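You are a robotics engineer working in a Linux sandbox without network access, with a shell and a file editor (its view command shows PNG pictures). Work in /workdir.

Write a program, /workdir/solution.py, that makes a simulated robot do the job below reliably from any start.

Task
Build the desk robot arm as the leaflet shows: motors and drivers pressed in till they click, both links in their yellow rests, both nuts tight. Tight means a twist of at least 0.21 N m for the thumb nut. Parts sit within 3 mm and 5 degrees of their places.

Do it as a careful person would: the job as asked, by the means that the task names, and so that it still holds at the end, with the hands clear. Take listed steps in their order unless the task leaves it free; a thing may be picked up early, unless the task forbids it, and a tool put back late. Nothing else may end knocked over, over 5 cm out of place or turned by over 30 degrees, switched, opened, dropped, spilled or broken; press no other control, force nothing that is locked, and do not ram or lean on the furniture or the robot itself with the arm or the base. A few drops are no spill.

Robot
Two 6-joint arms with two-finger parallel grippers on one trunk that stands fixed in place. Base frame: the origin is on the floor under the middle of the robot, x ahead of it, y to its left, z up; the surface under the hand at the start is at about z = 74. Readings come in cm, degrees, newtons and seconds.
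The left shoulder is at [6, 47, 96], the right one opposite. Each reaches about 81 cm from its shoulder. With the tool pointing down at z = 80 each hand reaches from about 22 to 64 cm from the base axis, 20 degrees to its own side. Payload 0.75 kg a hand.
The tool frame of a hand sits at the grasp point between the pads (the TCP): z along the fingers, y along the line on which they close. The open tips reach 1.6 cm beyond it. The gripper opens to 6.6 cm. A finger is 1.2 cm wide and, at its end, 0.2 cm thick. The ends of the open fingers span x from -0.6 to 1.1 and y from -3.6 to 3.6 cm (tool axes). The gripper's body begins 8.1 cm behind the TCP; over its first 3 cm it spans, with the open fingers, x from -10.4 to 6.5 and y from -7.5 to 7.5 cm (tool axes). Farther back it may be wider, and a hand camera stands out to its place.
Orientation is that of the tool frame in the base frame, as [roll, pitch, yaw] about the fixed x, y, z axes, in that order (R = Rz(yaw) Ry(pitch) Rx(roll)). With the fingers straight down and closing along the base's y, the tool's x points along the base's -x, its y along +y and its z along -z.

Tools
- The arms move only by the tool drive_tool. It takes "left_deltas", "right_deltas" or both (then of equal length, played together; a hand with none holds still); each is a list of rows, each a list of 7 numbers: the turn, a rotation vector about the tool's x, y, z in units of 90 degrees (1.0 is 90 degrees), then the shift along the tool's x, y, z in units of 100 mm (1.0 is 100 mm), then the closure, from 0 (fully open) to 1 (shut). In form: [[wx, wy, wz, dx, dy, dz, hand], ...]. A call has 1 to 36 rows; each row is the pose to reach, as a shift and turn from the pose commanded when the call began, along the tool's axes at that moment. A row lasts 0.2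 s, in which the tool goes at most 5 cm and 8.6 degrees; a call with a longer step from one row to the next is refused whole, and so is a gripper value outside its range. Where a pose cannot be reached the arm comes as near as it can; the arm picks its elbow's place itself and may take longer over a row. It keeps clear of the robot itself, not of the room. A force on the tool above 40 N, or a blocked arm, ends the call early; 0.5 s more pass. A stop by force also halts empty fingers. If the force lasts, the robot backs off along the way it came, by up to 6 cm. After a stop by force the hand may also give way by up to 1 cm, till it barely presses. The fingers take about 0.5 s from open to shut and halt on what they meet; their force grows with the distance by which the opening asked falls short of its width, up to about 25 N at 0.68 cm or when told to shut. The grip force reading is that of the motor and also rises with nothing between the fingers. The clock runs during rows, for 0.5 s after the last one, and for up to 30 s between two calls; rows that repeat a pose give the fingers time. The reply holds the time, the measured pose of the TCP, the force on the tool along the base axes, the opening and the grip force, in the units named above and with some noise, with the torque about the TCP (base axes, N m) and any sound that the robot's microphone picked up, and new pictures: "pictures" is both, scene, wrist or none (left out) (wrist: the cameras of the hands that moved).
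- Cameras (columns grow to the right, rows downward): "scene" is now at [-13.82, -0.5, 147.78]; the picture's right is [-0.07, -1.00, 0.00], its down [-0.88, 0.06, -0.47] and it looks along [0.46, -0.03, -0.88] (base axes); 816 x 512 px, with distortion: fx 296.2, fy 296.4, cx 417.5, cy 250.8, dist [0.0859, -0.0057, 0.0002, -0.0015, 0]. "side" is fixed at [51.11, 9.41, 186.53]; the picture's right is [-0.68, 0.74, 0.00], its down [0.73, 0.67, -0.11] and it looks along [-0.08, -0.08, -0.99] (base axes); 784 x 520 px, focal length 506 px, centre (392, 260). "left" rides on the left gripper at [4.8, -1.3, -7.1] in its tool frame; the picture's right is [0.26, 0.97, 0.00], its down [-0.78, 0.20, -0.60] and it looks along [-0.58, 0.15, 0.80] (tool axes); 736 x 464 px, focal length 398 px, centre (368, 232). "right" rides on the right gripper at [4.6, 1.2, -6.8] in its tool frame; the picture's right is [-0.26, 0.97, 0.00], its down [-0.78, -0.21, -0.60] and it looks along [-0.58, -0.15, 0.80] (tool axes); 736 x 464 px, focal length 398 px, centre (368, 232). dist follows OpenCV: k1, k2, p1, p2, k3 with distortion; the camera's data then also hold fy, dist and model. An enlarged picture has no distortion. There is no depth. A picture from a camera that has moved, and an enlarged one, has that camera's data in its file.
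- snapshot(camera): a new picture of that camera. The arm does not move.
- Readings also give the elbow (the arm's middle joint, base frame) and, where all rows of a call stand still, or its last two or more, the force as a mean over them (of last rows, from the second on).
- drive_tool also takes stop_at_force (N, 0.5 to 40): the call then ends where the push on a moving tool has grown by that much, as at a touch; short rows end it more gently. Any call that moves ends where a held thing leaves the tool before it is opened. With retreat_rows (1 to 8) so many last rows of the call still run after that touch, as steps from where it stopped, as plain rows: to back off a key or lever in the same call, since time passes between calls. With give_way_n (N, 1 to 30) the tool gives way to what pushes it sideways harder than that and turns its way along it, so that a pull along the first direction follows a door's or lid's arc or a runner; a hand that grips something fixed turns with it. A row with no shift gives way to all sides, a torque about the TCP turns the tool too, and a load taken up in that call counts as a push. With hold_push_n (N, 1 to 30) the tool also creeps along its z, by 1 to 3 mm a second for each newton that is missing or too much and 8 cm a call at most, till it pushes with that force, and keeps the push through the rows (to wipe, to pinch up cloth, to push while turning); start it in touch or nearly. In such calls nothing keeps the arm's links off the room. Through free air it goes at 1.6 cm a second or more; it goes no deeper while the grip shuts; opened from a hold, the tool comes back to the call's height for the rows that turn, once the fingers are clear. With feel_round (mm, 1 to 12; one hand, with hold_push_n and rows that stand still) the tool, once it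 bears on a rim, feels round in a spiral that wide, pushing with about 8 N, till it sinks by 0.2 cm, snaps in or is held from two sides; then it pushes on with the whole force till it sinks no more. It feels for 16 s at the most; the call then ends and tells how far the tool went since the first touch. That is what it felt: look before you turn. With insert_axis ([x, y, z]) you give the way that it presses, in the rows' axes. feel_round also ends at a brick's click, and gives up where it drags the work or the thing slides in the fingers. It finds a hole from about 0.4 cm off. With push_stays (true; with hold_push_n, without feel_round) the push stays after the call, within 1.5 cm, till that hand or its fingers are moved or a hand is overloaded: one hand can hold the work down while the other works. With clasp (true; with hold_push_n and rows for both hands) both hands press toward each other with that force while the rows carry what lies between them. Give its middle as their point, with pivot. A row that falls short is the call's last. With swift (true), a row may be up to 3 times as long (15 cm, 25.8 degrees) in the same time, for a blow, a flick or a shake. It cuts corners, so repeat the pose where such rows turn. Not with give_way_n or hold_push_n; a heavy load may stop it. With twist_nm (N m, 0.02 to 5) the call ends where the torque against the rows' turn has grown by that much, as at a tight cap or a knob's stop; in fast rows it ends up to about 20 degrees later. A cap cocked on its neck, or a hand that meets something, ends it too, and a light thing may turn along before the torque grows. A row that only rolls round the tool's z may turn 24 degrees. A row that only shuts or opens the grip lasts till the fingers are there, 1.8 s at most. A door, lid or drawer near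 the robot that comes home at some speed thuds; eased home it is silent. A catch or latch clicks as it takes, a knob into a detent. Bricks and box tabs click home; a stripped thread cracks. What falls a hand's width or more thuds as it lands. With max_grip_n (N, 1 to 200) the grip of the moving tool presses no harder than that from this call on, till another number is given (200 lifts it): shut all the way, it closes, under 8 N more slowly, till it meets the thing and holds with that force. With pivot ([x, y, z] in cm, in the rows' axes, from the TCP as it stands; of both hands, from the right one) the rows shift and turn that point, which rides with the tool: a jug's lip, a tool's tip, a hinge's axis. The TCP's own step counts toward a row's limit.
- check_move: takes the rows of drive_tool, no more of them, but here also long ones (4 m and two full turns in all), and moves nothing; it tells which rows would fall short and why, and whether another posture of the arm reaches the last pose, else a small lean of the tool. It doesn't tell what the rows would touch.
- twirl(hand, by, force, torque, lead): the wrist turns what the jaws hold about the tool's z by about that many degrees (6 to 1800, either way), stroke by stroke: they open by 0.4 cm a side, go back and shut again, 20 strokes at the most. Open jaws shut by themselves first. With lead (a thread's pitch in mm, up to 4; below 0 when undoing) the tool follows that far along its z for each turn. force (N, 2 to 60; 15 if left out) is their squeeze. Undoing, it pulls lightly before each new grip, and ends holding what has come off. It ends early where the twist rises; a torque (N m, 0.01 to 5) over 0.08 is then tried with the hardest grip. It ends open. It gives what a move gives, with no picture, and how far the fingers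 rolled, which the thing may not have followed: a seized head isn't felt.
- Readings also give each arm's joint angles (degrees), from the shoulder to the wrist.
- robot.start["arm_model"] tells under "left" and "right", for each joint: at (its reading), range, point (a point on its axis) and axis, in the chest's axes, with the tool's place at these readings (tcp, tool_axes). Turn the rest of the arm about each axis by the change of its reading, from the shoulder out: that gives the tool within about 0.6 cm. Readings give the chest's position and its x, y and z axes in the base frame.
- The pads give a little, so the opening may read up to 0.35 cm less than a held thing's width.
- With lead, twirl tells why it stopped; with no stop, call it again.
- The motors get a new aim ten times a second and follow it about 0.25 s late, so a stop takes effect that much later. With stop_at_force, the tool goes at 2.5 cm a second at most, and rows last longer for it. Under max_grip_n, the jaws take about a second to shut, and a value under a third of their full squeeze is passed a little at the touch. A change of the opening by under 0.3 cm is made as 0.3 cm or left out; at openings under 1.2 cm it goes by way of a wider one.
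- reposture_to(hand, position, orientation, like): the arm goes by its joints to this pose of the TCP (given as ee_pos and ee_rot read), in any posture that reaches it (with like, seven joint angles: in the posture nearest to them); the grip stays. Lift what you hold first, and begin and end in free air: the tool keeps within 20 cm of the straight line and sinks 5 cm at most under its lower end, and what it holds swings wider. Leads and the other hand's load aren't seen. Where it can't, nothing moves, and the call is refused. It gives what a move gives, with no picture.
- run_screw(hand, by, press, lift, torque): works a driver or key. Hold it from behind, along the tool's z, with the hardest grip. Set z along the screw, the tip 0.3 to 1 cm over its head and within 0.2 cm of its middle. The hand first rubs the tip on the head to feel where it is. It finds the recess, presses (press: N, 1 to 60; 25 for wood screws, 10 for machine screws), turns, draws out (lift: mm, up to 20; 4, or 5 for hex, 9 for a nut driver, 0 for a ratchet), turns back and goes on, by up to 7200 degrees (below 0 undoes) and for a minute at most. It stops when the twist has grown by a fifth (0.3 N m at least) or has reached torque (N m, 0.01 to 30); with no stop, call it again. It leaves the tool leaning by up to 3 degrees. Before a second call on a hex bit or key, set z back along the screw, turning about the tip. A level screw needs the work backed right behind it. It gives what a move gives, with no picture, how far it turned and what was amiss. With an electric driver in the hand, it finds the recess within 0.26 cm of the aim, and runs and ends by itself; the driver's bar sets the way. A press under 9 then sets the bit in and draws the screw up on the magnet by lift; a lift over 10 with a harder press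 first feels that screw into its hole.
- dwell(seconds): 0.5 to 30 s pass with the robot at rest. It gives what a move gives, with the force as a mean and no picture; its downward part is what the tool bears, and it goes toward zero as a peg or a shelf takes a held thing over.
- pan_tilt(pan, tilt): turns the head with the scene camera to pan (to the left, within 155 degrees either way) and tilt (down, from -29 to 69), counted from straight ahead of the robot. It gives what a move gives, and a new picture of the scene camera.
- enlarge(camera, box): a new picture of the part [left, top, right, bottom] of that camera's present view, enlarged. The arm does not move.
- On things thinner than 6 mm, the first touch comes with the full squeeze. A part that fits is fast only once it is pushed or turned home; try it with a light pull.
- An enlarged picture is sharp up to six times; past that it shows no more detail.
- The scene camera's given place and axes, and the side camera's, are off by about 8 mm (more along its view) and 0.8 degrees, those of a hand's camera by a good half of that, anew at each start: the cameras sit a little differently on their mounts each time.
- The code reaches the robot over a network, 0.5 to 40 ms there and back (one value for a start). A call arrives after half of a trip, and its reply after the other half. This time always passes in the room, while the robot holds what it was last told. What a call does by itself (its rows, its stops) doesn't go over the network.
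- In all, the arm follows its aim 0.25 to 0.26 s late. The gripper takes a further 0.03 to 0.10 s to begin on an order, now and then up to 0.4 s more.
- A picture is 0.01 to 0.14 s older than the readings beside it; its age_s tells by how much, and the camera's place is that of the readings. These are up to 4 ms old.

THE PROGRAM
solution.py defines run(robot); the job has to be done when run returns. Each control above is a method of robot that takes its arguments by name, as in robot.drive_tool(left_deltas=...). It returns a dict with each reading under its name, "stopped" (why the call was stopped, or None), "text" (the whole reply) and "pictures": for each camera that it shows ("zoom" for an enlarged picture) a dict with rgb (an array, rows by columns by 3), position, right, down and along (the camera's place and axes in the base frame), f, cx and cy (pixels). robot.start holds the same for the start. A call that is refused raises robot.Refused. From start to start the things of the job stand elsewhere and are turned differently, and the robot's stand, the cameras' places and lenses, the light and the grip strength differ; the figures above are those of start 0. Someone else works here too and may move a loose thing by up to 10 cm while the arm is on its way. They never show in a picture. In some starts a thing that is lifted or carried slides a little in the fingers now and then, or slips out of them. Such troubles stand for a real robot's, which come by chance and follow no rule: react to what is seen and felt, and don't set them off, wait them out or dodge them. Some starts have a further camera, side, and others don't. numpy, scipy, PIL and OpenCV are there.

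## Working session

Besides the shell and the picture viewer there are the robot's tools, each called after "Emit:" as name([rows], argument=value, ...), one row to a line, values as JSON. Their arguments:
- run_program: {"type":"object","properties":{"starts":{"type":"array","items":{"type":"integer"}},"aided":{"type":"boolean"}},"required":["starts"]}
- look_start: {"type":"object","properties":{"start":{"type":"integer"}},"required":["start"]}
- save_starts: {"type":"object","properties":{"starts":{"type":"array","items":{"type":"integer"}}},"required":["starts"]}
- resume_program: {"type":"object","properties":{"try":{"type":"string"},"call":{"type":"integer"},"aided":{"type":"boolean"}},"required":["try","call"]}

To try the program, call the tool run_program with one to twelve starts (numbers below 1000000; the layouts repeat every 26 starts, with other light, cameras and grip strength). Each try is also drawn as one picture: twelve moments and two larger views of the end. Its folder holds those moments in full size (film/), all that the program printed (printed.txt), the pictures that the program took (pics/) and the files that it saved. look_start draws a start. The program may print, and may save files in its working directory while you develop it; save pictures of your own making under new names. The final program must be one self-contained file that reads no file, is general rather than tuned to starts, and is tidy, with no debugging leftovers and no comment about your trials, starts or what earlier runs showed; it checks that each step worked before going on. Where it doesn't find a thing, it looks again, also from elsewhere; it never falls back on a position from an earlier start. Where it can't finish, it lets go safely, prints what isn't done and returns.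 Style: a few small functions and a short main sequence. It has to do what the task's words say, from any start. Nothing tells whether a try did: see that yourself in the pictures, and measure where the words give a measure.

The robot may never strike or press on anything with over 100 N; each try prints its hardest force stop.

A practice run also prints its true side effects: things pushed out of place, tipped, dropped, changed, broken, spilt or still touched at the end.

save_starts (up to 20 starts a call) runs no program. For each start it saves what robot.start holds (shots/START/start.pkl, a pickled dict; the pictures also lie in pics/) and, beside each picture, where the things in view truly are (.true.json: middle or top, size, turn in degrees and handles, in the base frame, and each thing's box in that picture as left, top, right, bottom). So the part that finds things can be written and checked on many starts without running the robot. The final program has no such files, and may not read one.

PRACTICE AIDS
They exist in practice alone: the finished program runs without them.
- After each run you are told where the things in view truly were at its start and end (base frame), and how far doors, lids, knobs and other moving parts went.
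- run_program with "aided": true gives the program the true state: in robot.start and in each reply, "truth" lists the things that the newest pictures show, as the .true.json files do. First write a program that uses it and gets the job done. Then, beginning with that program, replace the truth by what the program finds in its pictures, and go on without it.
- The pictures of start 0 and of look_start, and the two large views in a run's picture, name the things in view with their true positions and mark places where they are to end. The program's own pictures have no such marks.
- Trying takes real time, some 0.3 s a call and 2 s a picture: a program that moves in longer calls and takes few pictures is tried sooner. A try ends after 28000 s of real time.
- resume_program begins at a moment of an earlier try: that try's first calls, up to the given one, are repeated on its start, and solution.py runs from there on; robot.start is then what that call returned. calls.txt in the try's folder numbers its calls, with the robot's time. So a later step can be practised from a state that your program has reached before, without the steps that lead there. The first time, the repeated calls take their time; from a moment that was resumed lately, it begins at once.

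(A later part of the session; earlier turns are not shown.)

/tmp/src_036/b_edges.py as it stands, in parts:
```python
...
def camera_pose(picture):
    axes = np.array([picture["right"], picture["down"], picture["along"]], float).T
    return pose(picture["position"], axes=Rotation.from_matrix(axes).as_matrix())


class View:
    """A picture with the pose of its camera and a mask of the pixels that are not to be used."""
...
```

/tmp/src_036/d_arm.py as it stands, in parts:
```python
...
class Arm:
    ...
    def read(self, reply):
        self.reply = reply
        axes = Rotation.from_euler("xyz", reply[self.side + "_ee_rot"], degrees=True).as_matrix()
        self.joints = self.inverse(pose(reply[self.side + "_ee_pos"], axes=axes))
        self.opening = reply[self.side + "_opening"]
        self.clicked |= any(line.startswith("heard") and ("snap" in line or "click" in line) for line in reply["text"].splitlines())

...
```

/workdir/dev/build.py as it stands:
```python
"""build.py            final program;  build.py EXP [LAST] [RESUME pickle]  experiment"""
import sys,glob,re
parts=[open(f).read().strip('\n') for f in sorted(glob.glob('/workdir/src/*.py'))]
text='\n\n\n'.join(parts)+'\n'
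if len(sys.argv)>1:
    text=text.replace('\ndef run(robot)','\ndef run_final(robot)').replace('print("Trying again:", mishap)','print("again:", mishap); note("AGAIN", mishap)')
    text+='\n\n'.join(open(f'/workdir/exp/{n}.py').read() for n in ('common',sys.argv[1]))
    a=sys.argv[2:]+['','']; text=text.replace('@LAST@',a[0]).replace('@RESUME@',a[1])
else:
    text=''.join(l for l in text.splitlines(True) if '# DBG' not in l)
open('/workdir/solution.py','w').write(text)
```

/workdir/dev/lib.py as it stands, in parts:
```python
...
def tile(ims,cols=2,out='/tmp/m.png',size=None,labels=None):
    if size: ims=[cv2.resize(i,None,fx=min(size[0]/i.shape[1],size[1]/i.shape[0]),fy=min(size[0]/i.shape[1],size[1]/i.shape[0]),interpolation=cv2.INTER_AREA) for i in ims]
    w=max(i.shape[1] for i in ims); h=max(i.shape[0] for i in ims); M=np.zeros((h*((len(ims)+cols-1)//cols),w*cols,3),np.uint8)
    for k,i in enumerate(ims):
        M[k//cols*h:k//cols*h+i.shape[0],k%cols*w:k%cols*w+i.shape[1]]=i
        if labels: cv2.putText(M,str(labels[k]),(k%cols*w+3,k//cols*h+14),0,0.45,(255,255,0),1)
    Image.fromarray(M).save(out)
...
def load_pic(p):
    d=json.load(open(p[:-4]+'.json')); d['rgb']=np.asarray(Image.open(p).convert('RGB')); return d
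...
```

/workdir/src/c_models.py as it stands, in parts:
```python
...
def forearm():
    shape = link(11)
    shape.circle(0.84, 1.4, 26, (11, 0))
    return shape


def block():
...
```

View /tmp/m4.png

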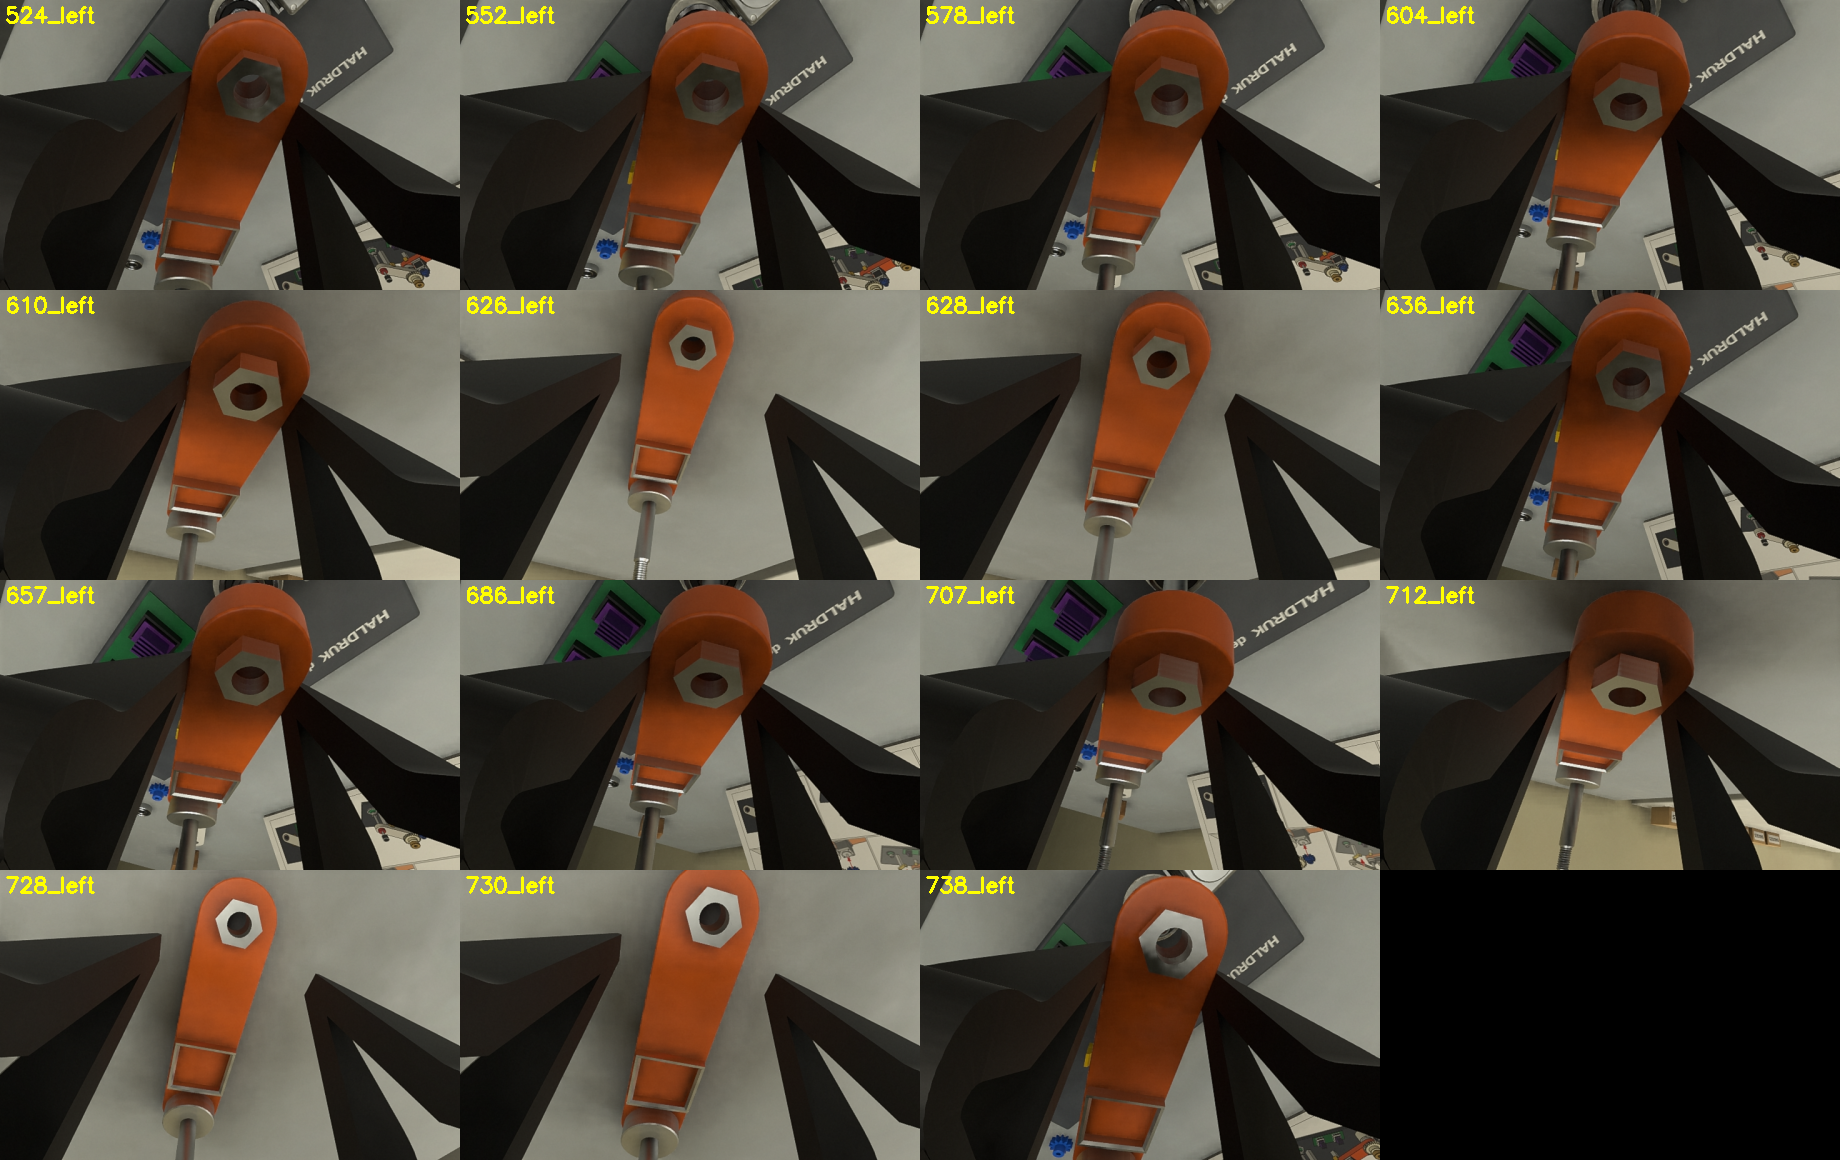

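```bash
cd /workdir; cat > dev/t_nuts.py <<'EOF'
exec(open('/workdir/dev/lib.py').read())
num=lambda f:int(os.path.basename(f).split('_')[0])
ims=[];labels=[]
for d in sorted(glob.glob('runs/%s_*'%sys.argv[1])):
    files=sorted(glob.glob(d+'/pics/*_right.png')+glob.glob(d+'/pics/*_left.png'),key=num)
    gaps=sorted(range(1,len(files)),key=lambda i:num(files[i-1])-num(files[i]))[:4]
    for i in sorted(gaps):
        p=load_pic(files[i]); v=View(p,camera_pose(p))
        hsv=cv2.cvtColor(np.asarray(p['rgb']),cv2.COLOR_RGB2HSV); m=((hsv[...,0]>15)&(hsv[...,0]<28)&(hsv[...,1]>120))[20:200,280:480]
        if m.sum()<1200 or num(files[i])-num(files[i-1])<60: continue
        ims.append(np.ascontiguousarray(p['rgb'][0:230,250:500][::-1,::-1])); labels.append('%s %d'%(d[-3:],num(files[i])))
tile(ims,6,size=(312,288),labels=labels)
EOF
OMP_NUM_THREADS=1 python3 dev/t_nuts.py 036; cat /tmp/sim_a.txt /tmp/sim_b.txt | grep -oE '^[0-9]+|\[forearm[^]]*\](HEX)?|\[block[^]]*\]|FORE:[^ ]*|FAIL.*|[0-9]+s$' | tr '\n' ' ' | sed -E 's/([0-9]+s) /\1\n/g'
```

```text
(no output)
```

View /tmp/m.png

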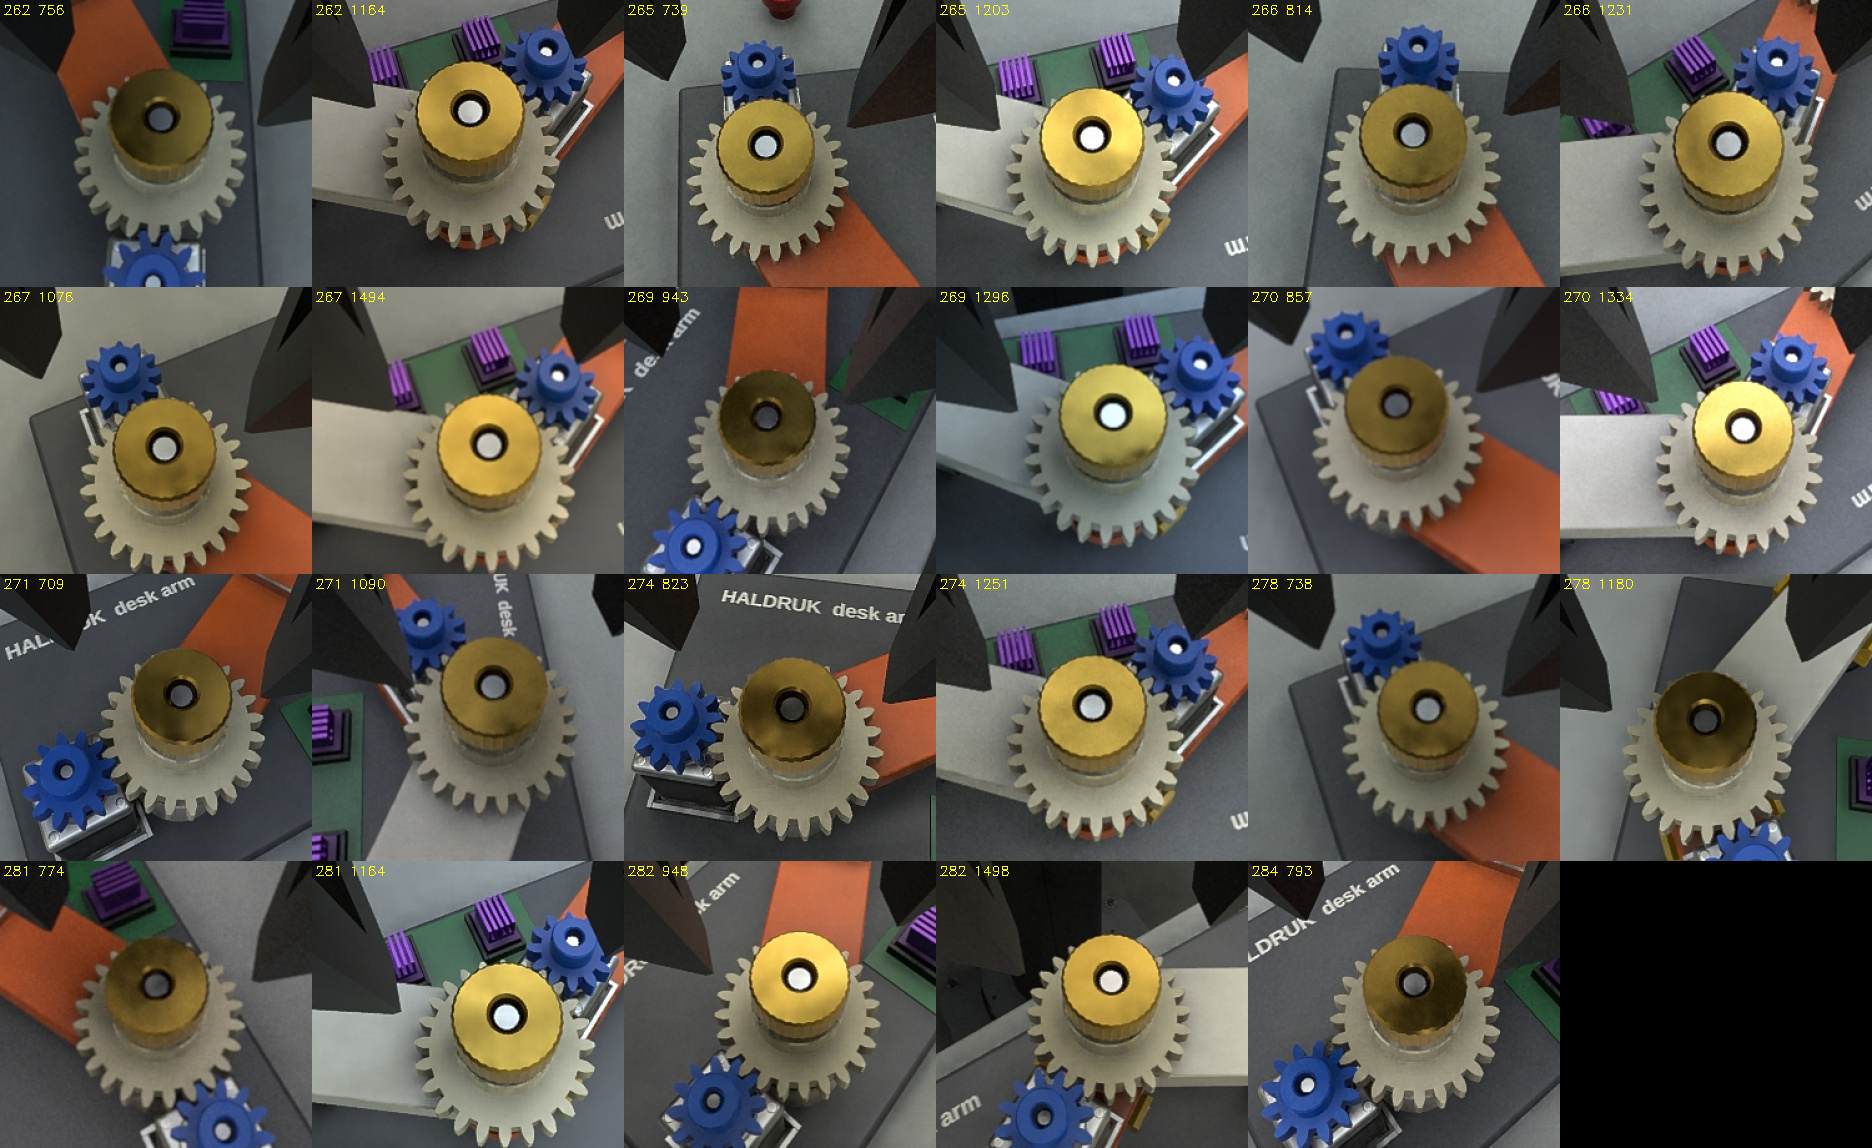

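```bash
cd /workdir; cat > /tmp/show.sh <<'EOF'
cat /tmp/sim_?.txt | grep -oE '^[0-9]+|\[forearm[^]]*\](HEX)?|\[block[^]]*\]|FORE:[^ ]*|FAIL.*|Error.*|[0-9]+s$' | tr '\n' ' ' | sed -E 's/([0-9]+s) /\1\n/g'
EOF
sleep 150; sh /tmp/show.sh
```

```text
154 [block>60,-48 r24] [forearm>48,-48 r40]HEX FORE:r0/50#238 [block>60,-32 r24] 32s
132 [forearm>54,-34 r16]HEX FORE:r0/51#217 31s
150 [forearm>30,-48 r0] FORE:r0/71#347 47s
48 FORE:r0/71#377 [block>57,-39 r24] [block>72,-48 r24] 27s
49 [forearm>34,-48 r0] FORE:r0/71#360 FAIL the elbow nut is not to be seen 36s
138 [block>51,-3 r24] FORE:r0/49#244 [block>57,-29 r24] 34s
155 FORE:r0/51#277 25s
6 FORE:r-8/65#435 18s
7 FORE:r0/51#224 28s
9 [forearm>37,-27 r0] FORE:r0/49#351 35s
10 FORE:r0/51#250 12s
11 [block>51,-12 r24] FORE:r0/51#289 [block>63,-38 r24] 18s
```

```bash
cd /workdir; for r in 274 282; do echo $r; ls runs/036_start$r/pics/*_scene.png | xargs -n1 basename | cut -d_ -f1 | sort -n | tr '\n' ' '; echo; done; grep -B6 -A8 'did not close on the driver' runs/035_start142/log.txt runs/035_start152/log.txt | cut -c15-170
```

```text
274
000 004 050 136 200 234 420 
282
000 004 051 141 184 218 371 515 534 566 1298 1372 1566 
142/log.txt-313 484   base 0.94 359 [ 0.11  0.06 -0.02]
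142/log.txt-313 484   CHECK first driver 0.97 105 [-0.01 -0.04 -0.03 -0.89  0.02 -0.58]
142/log.txt-314 485 ===== second driver cpu 67.96
142/log.txt-314 485 take driver right 8 [ 38.74 -33.04]
142/log.txt-318 490   seen 0.97 106 [ 0.2   0.   -0.   -0.03 -0.19  0.24]
142/log.txt-320 492   seen 0.96 105 [ 0.   -0.06  0.01 -0.19 -0.19 -0.05]
142/log.txt:327 498 AGAIN the fingers did not close on the driver as they should
142/log.txt-341 514   identify driver [ 38.63 -33.02] [(0, np.float64(0.62)), (96, np.float64(0.56)), (98, np.float64(0.59)), (180, np.float64(0.6))]
142/log.txt-341 514 survey [ 37.85 -11.22] 86.16 []
142/log.txt-341 514 take driver right 0 [ 38.73 -33.  ]
142/log.txt-344 518   seen 0.45 105 [ 0.05  0.06  0.03  0.02 -0.   -6.89]
142/log.txt-344 518 AGAIN the driver is not where it was
142/log.txt-355 530   identify driver [ 38.63 -33.02] [(0, np.float64(0.63)), (96, np.float64(0.65)), (98, np.float64(0.56)), (180, np.float64(0.64))]
142/log.txt-355 530 survey [ 37.85 -11.22] 86.16 []
142/log.txt-355 530 shift to [ 39.25 -51.44]

152/log.txt-322 482   CHECK first driver 0.82 100 [-0.02 -0.09 -0.02  0.17  0.47 -0.44]
152/log.txt-323 484 ===== second driver cpu 67.63
152/log.txt-323 484 shift to [33.  9.]
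152/log.txt-323 484 take driver left 8 [54.94 15.36]
152/log.txt-328 494   seen 0.94 106 [-0.04  0.09 -0.    0.05 -0.14  0.14]
152/log.txt-330 496   seen 0.87 101 [-0.01  0.03  0.02  0.07 -0.14  0.05]
152/log.txt:337 502 AGAIN the fingers did not close on the driver as they should
152/log.txt-351 520   identify driver [55.02 15.3 ] [(0, np.float64(0.92)), (96, np.float64(0.7)), (98, np.float64(0.52)), (180, np.float64(0.75))]
152/log.txt-351 520 survey [ 37.51 -11.92] 89.88 []
152/log.txt-351 520 shift to [33.  9.]
152/log.txt-351 520 take driver left 8 [55.04 15.45]
152/log.txt-354 524   seen 0.94 101 [-0.03  0.1   0.01  0.09 -0.12  0.19]
152/log.txt-356 526   seen 0.84 101 [-0.01  0.03 -0.01  0.14 -0.12 -0.03]
152/log.txt-363 534   load 1.00 65 [ 0.1   0.04  0.08  0.03 -1.27  1.56]
152/log.txt-368 539 take driver right 16 [33.21  8.8 ]
```

```bash
cd /workdir; python3 - <<'EOF'
import glob,cv2,numpy as np,os
ims=[]
for run,a,b in (('036_start274',408,436),('036_start282',358,390),('035_start142',334,372),('035_start152',340,385)):
    fs=sorted([f for f in glob.glob(f'runs/{run}/pics/*_right.png')+glob.glob(f'runs/{run}/pics/*_left.png') if a<=int(os.path.basename(f).split('_')[0])<=b],key=lambda f:int(os.path.basename(f).split('_')[0]))[:4]
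    row=[]
    for f in fs:
        I=cv2.imread(f)[0:290,140:600].copy(); cv2.putText(I,run[-3:]+' '+os.path.basename(f)[:-4],(5,22),0,0.7,(0,255,255),2); row.append(I)
    while len(row)<4: row.append(np.zeros((290,460,3),np.uint8))
    ims.append(np.hstack(row))
cv2.imwrite('/tmp/m5.png',np.vstack(ims))
EOF
sh /tmp/show.sh
```

```text
154 [block>60,-48 r24] [forearm>48,-48 r40]HEX FORE:r0/50#238 [block>60,-32 r24] 32s
132 [forearm>54,-34 r16]HEX FORE:r0/51#217 31s
150 [forearm>30,-48 r0] FORE:r0/71#347 47s
48 FORE:r0/71#377 [block>57,-39 r24] [block>72,-48 r24] 27s
49 [forearm>34,-48 r0] FORE:r0/71#360 FAIL the elbow nut is not to be seen 36s
5 FORE:r-8/36#252 22s
138 [block>51,-3 r24] FORE:r0/49#244 [block>57,-29 r24] 34s
155 FORE:r0/51#277 25s
6 FORE:r-8/65#435 18s
7 FORE:r0/51#224 28s
9 [forearm>37,-27 r0] FORE:r0/49#351 35s
10 FORE:r0/51#250 12s
11 [block>51,-12 r24] FORE:r0/51#289 [block>63,-38 r24] 18s
13 FORE:r0/50#281 22s
```

View /tmp/m5.png

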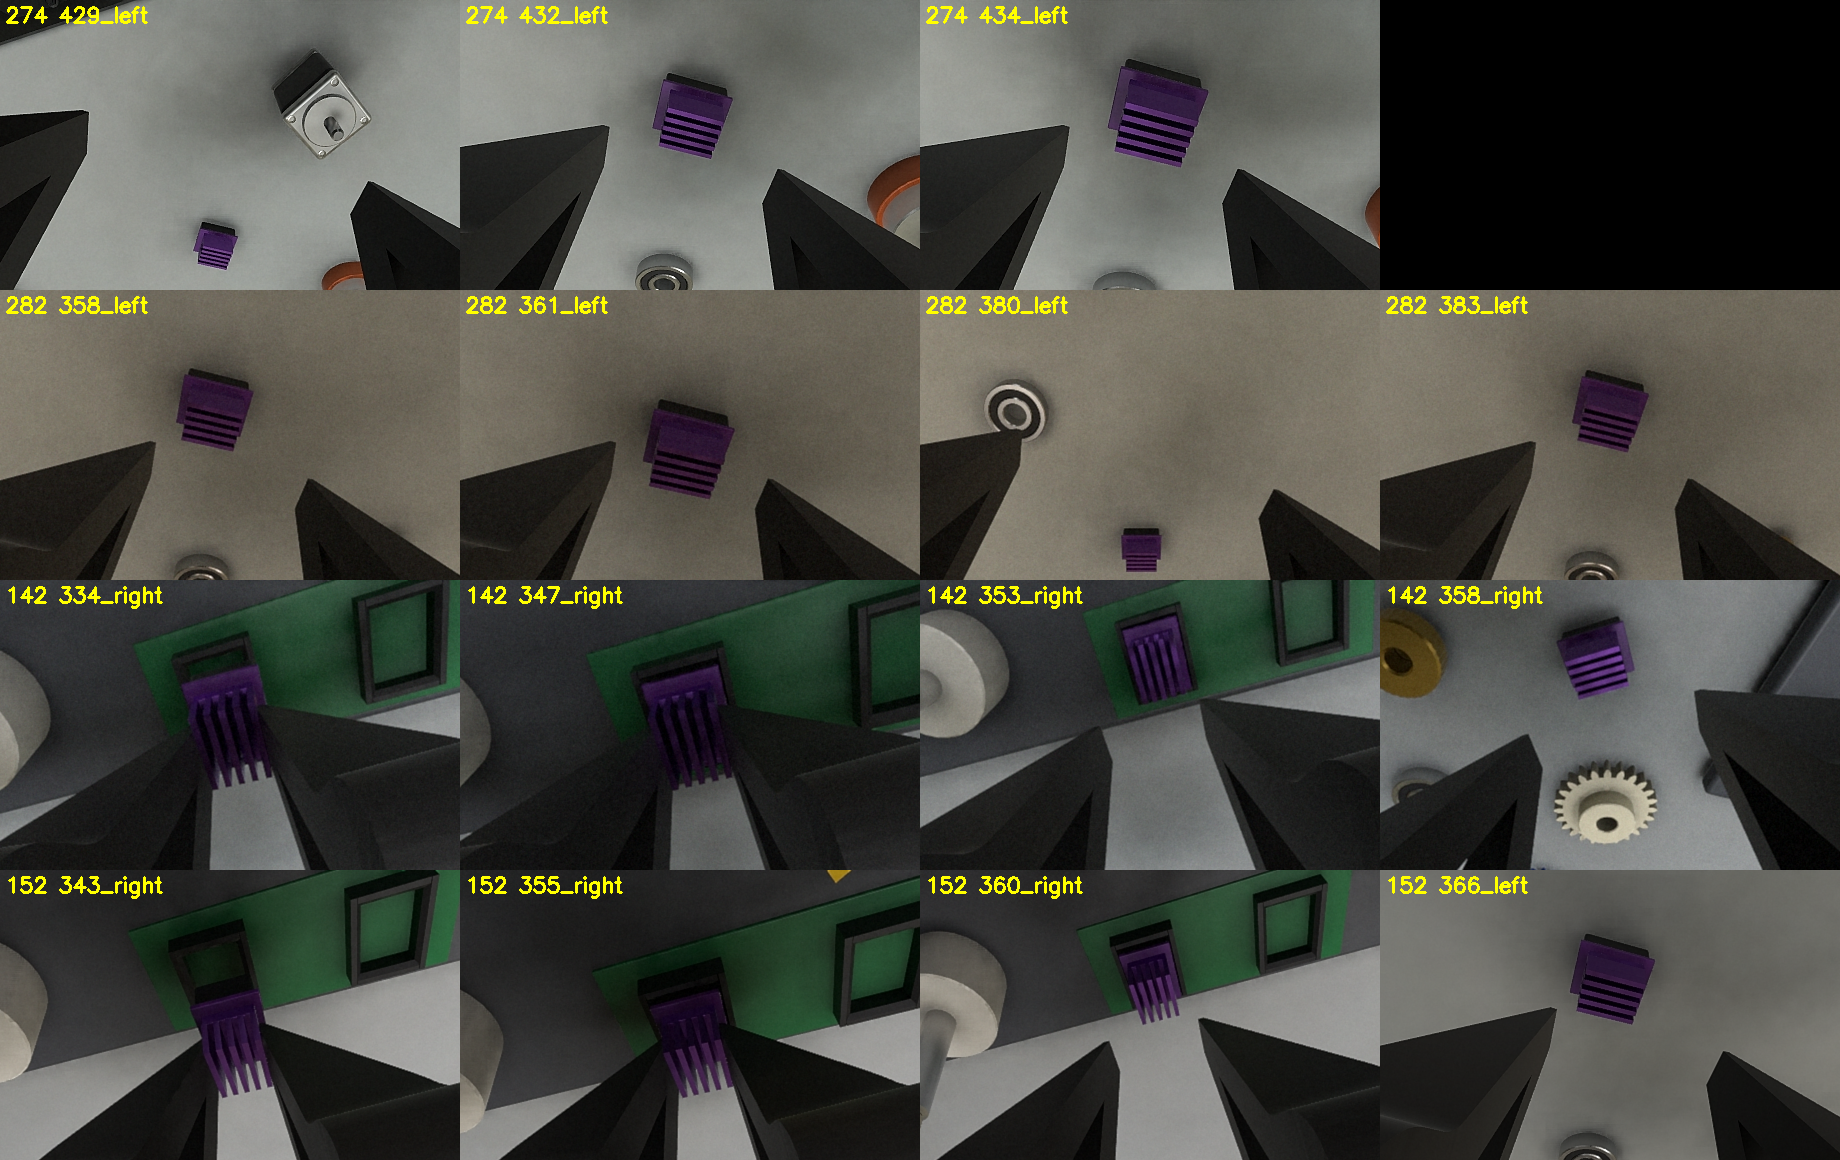

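```bash
cd /workdir; for i in $(seq 50); do pgrep -f t_sim.py >/dev/null || break; sleep 5; done; sh /tmp/show.sh; python3 dev/build.py; python3 -m py_compile solution.py && echo ok; grep -nE '\b(note|keep|probe|heard)\(|DBG|open\(|pickle' solution.py; diff /tmp/solution_036.py solution.py
```

```text
154 [block>60,-48 r24] [forearm>48,-48 r40]HEX FORE:r0/50#238 [block>60,-32 r24] 32s
132 [forearm>54,-34 r16]HEX FORE:r0/51#217 31s
150 [forearm>30,-48 r0] FORE:r0/71#347 47s
48 FORE:r0/71#377 [block>57,-39 r24] [block>72,-48 r24] 27s
49 [forearm>34,-48 r0] FORE:r0/71#360 FAIL the elbow nut is not to be seen 36s
5 FORE:r-8/36#252 22s
133 [forearm>62,-48 r8] FORE:r0/51#288 31s
134 FORE:r0/71#365 41s
142 FORE:r-16/49#409 44s
152 FORE:r0/71#377 [block>57,-39 r24] [block>72,-48 r24] 34s
151 FORE:r0/51#233 27s
130 FORE:r0/51#241 33s
131 FORE:r0/70#362 47s
138 [block>51,-3 r24] FORE:r0/49#244 [block>57,-29 r24] 34s
155 FORE:r0/51#277 25s
6 FORE:r-8/65#435 18s
7 FORE:r0/51#224 28s
9 [forearm>37,-27 r0] FORE:r0/49#351 35s
10 FORE:r0/51#250 12s
11 [block>51,-12 r24] FORE:r0/51#289 [block>63,-38 r24] 18s
13 FORE:r0/50#281 22s
14 FORE:r16/72#333 20s
15 [forearm>55,-36 r0] FORE:r0/51#267 36s
16 FORE:r0/50#241 30s
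17 FORE:r0/51#260 29s
18 [forearm>38,-30 r0] FORE:r0/51#231 33s
19 FORE:r0/51#233 34s
ok
449c449
< Grip = namedtuple("Grip", "frame width fine swing", defaults=(0,))
---
> Grip = namedtuple("Grip", "frame width risk swing", defaults=(0,))
452,454c452,454
< def across(width, height, x=0.0, yaws=(0,), fine=True):
<     """Grips on a thing; only the fine ones will do for putting it in."""
<     return [Grip(pose((x, 0, height), yaw), width, fine) for yaw in yaws]
---
> def across(width, height, x=0.0, yaws=(0,), risk=0):
>     """Grips on a thing. One with a risk costs that much more, and will do for moving the thing but not for putting it in."""
>     return [Grip(pose((x, 0, height), yaw), width, risk) for yaw in yaws]
461,462c461,462
<                   across(3.56, 0.35, 1.2, (0, 180)) + across(3.56, 0.35, 4.6, (0, 180), False)
<                   + across(3.18, 1.7, 12, range(0, 360, 30), False))
---
>                   across(3.56, 0.35, 1.2, (0, 180)) + across(3.56, 0.35, 4.6, (0, 180), 2)
>                   + across(3.18, 1.7, 12, range(0, 360, 30), 2))
464c464,465
<                across(3.56, 0.35, 1.5, (0, 180)) + across(3.56, 0.35, 8, (0, 180), False) + across(1.96, 1.55, 0, (60, 120, 240, 300)))
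---
>                across(3.56, 0.35, 1.5, (0, 180)) + across(3.56, 0.35, 8, (0, 180), 2)
>                + across(1.96, 1.55, 0, (60, 120, 240, 300), 25))
467,468c468,469
< TALL_MOTOR = Kind("tall motor", motor(4.6), DARK, 90, across(2.8, 2.6) + across(3.8, 2.6, 0, (45,), False))
< SHORT_MOTOR = Kind("short motor", motor(3.2), DARK, 90, across(2.8, 1.6) + across(3.8, 1.6, 0, (45,), False))
---
> TALL_MOTOR = Kind("tall motor", motor(4.6), DARK, 90, across(2.8, 2.6) + across(3.8, 2.6, 0, (45,), 2))
> SHORT_MOTOR = Kind("short motor", motor(3.2), DARK, 90, across(2.8, 1.6) + across(3.8, 1.6, 0, (45,), 2))
470c471
<               + across(2.2, 1.25, 0, (38, -38), False))
---
>               + across(2.2, 1.25, 0, (38, -38), 2))
502c503
<     grips = [Grip(pose(UP * grip_height(fall), facing), width, False, swing) for facing, swing in ((0, 0), (180, 0), (0, 90), (180, -90))]
---
>     grips = [Grip(pose(UP * grip_height(fall), facing), width, 2, swing) for facing, swing in ((0, 0), (180, 0), (0, 90), (180, -90))]
976c977
<                 yield Hold(abs(lean) / 4 + strain + min(crowding / 2, 12) + askew / 40 + 2 * (not grip.fine), arm, grip, lean, alike)
---
>                 yield Hold(abs(lean) / 4 + strain + min(crowding / 2, 12) + askew / 40 + grip.risk, arm, grip, lean, alike)
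1553c1554
<     kind = step.kind._replace(grips=[grip for grip in step.kind.grips if grip.fine], leans=leans)
---
>     kind = step.kind._replace(grips=[grip for grip in step.kind.grips if not grip.risk], leans=leans)
1580a1582
>     free_hands(bench)
1584c1586
<         takes = ways_to_take(bench.terrain(), [home.arm], block)
---
>         takes = ways_to_take(bench.terrain(without=[ROD]), [home.arm], block)
1588a1591
>         bench.block_back = None
1690c1693
<     try:
---
>     with suppress(Mishap):
1696c1699,1700
<         if bench.block_back:
---
>     if bench.block_back:
>         with suppress(Mishap):
1698,1699d1701
<     except Mishap:
<         print("Not done:", ", ".join(name for name in STEPS if name not in bench.built) or "putting the block back")
1702a1705,1707
>     undone = [name for name in STEPS if name not in bench.built] + ["putting the block back"] * bool(bench.block_back)
>     if undone:
>         print("Not done:", ", ".join(undone))
```

```bash
cd /workdir; rm -rf /tmp/src_037; cp -r src /tmp/src_037; cp solution.py /tmp/solution_037.py
```

```text
(no output)
```

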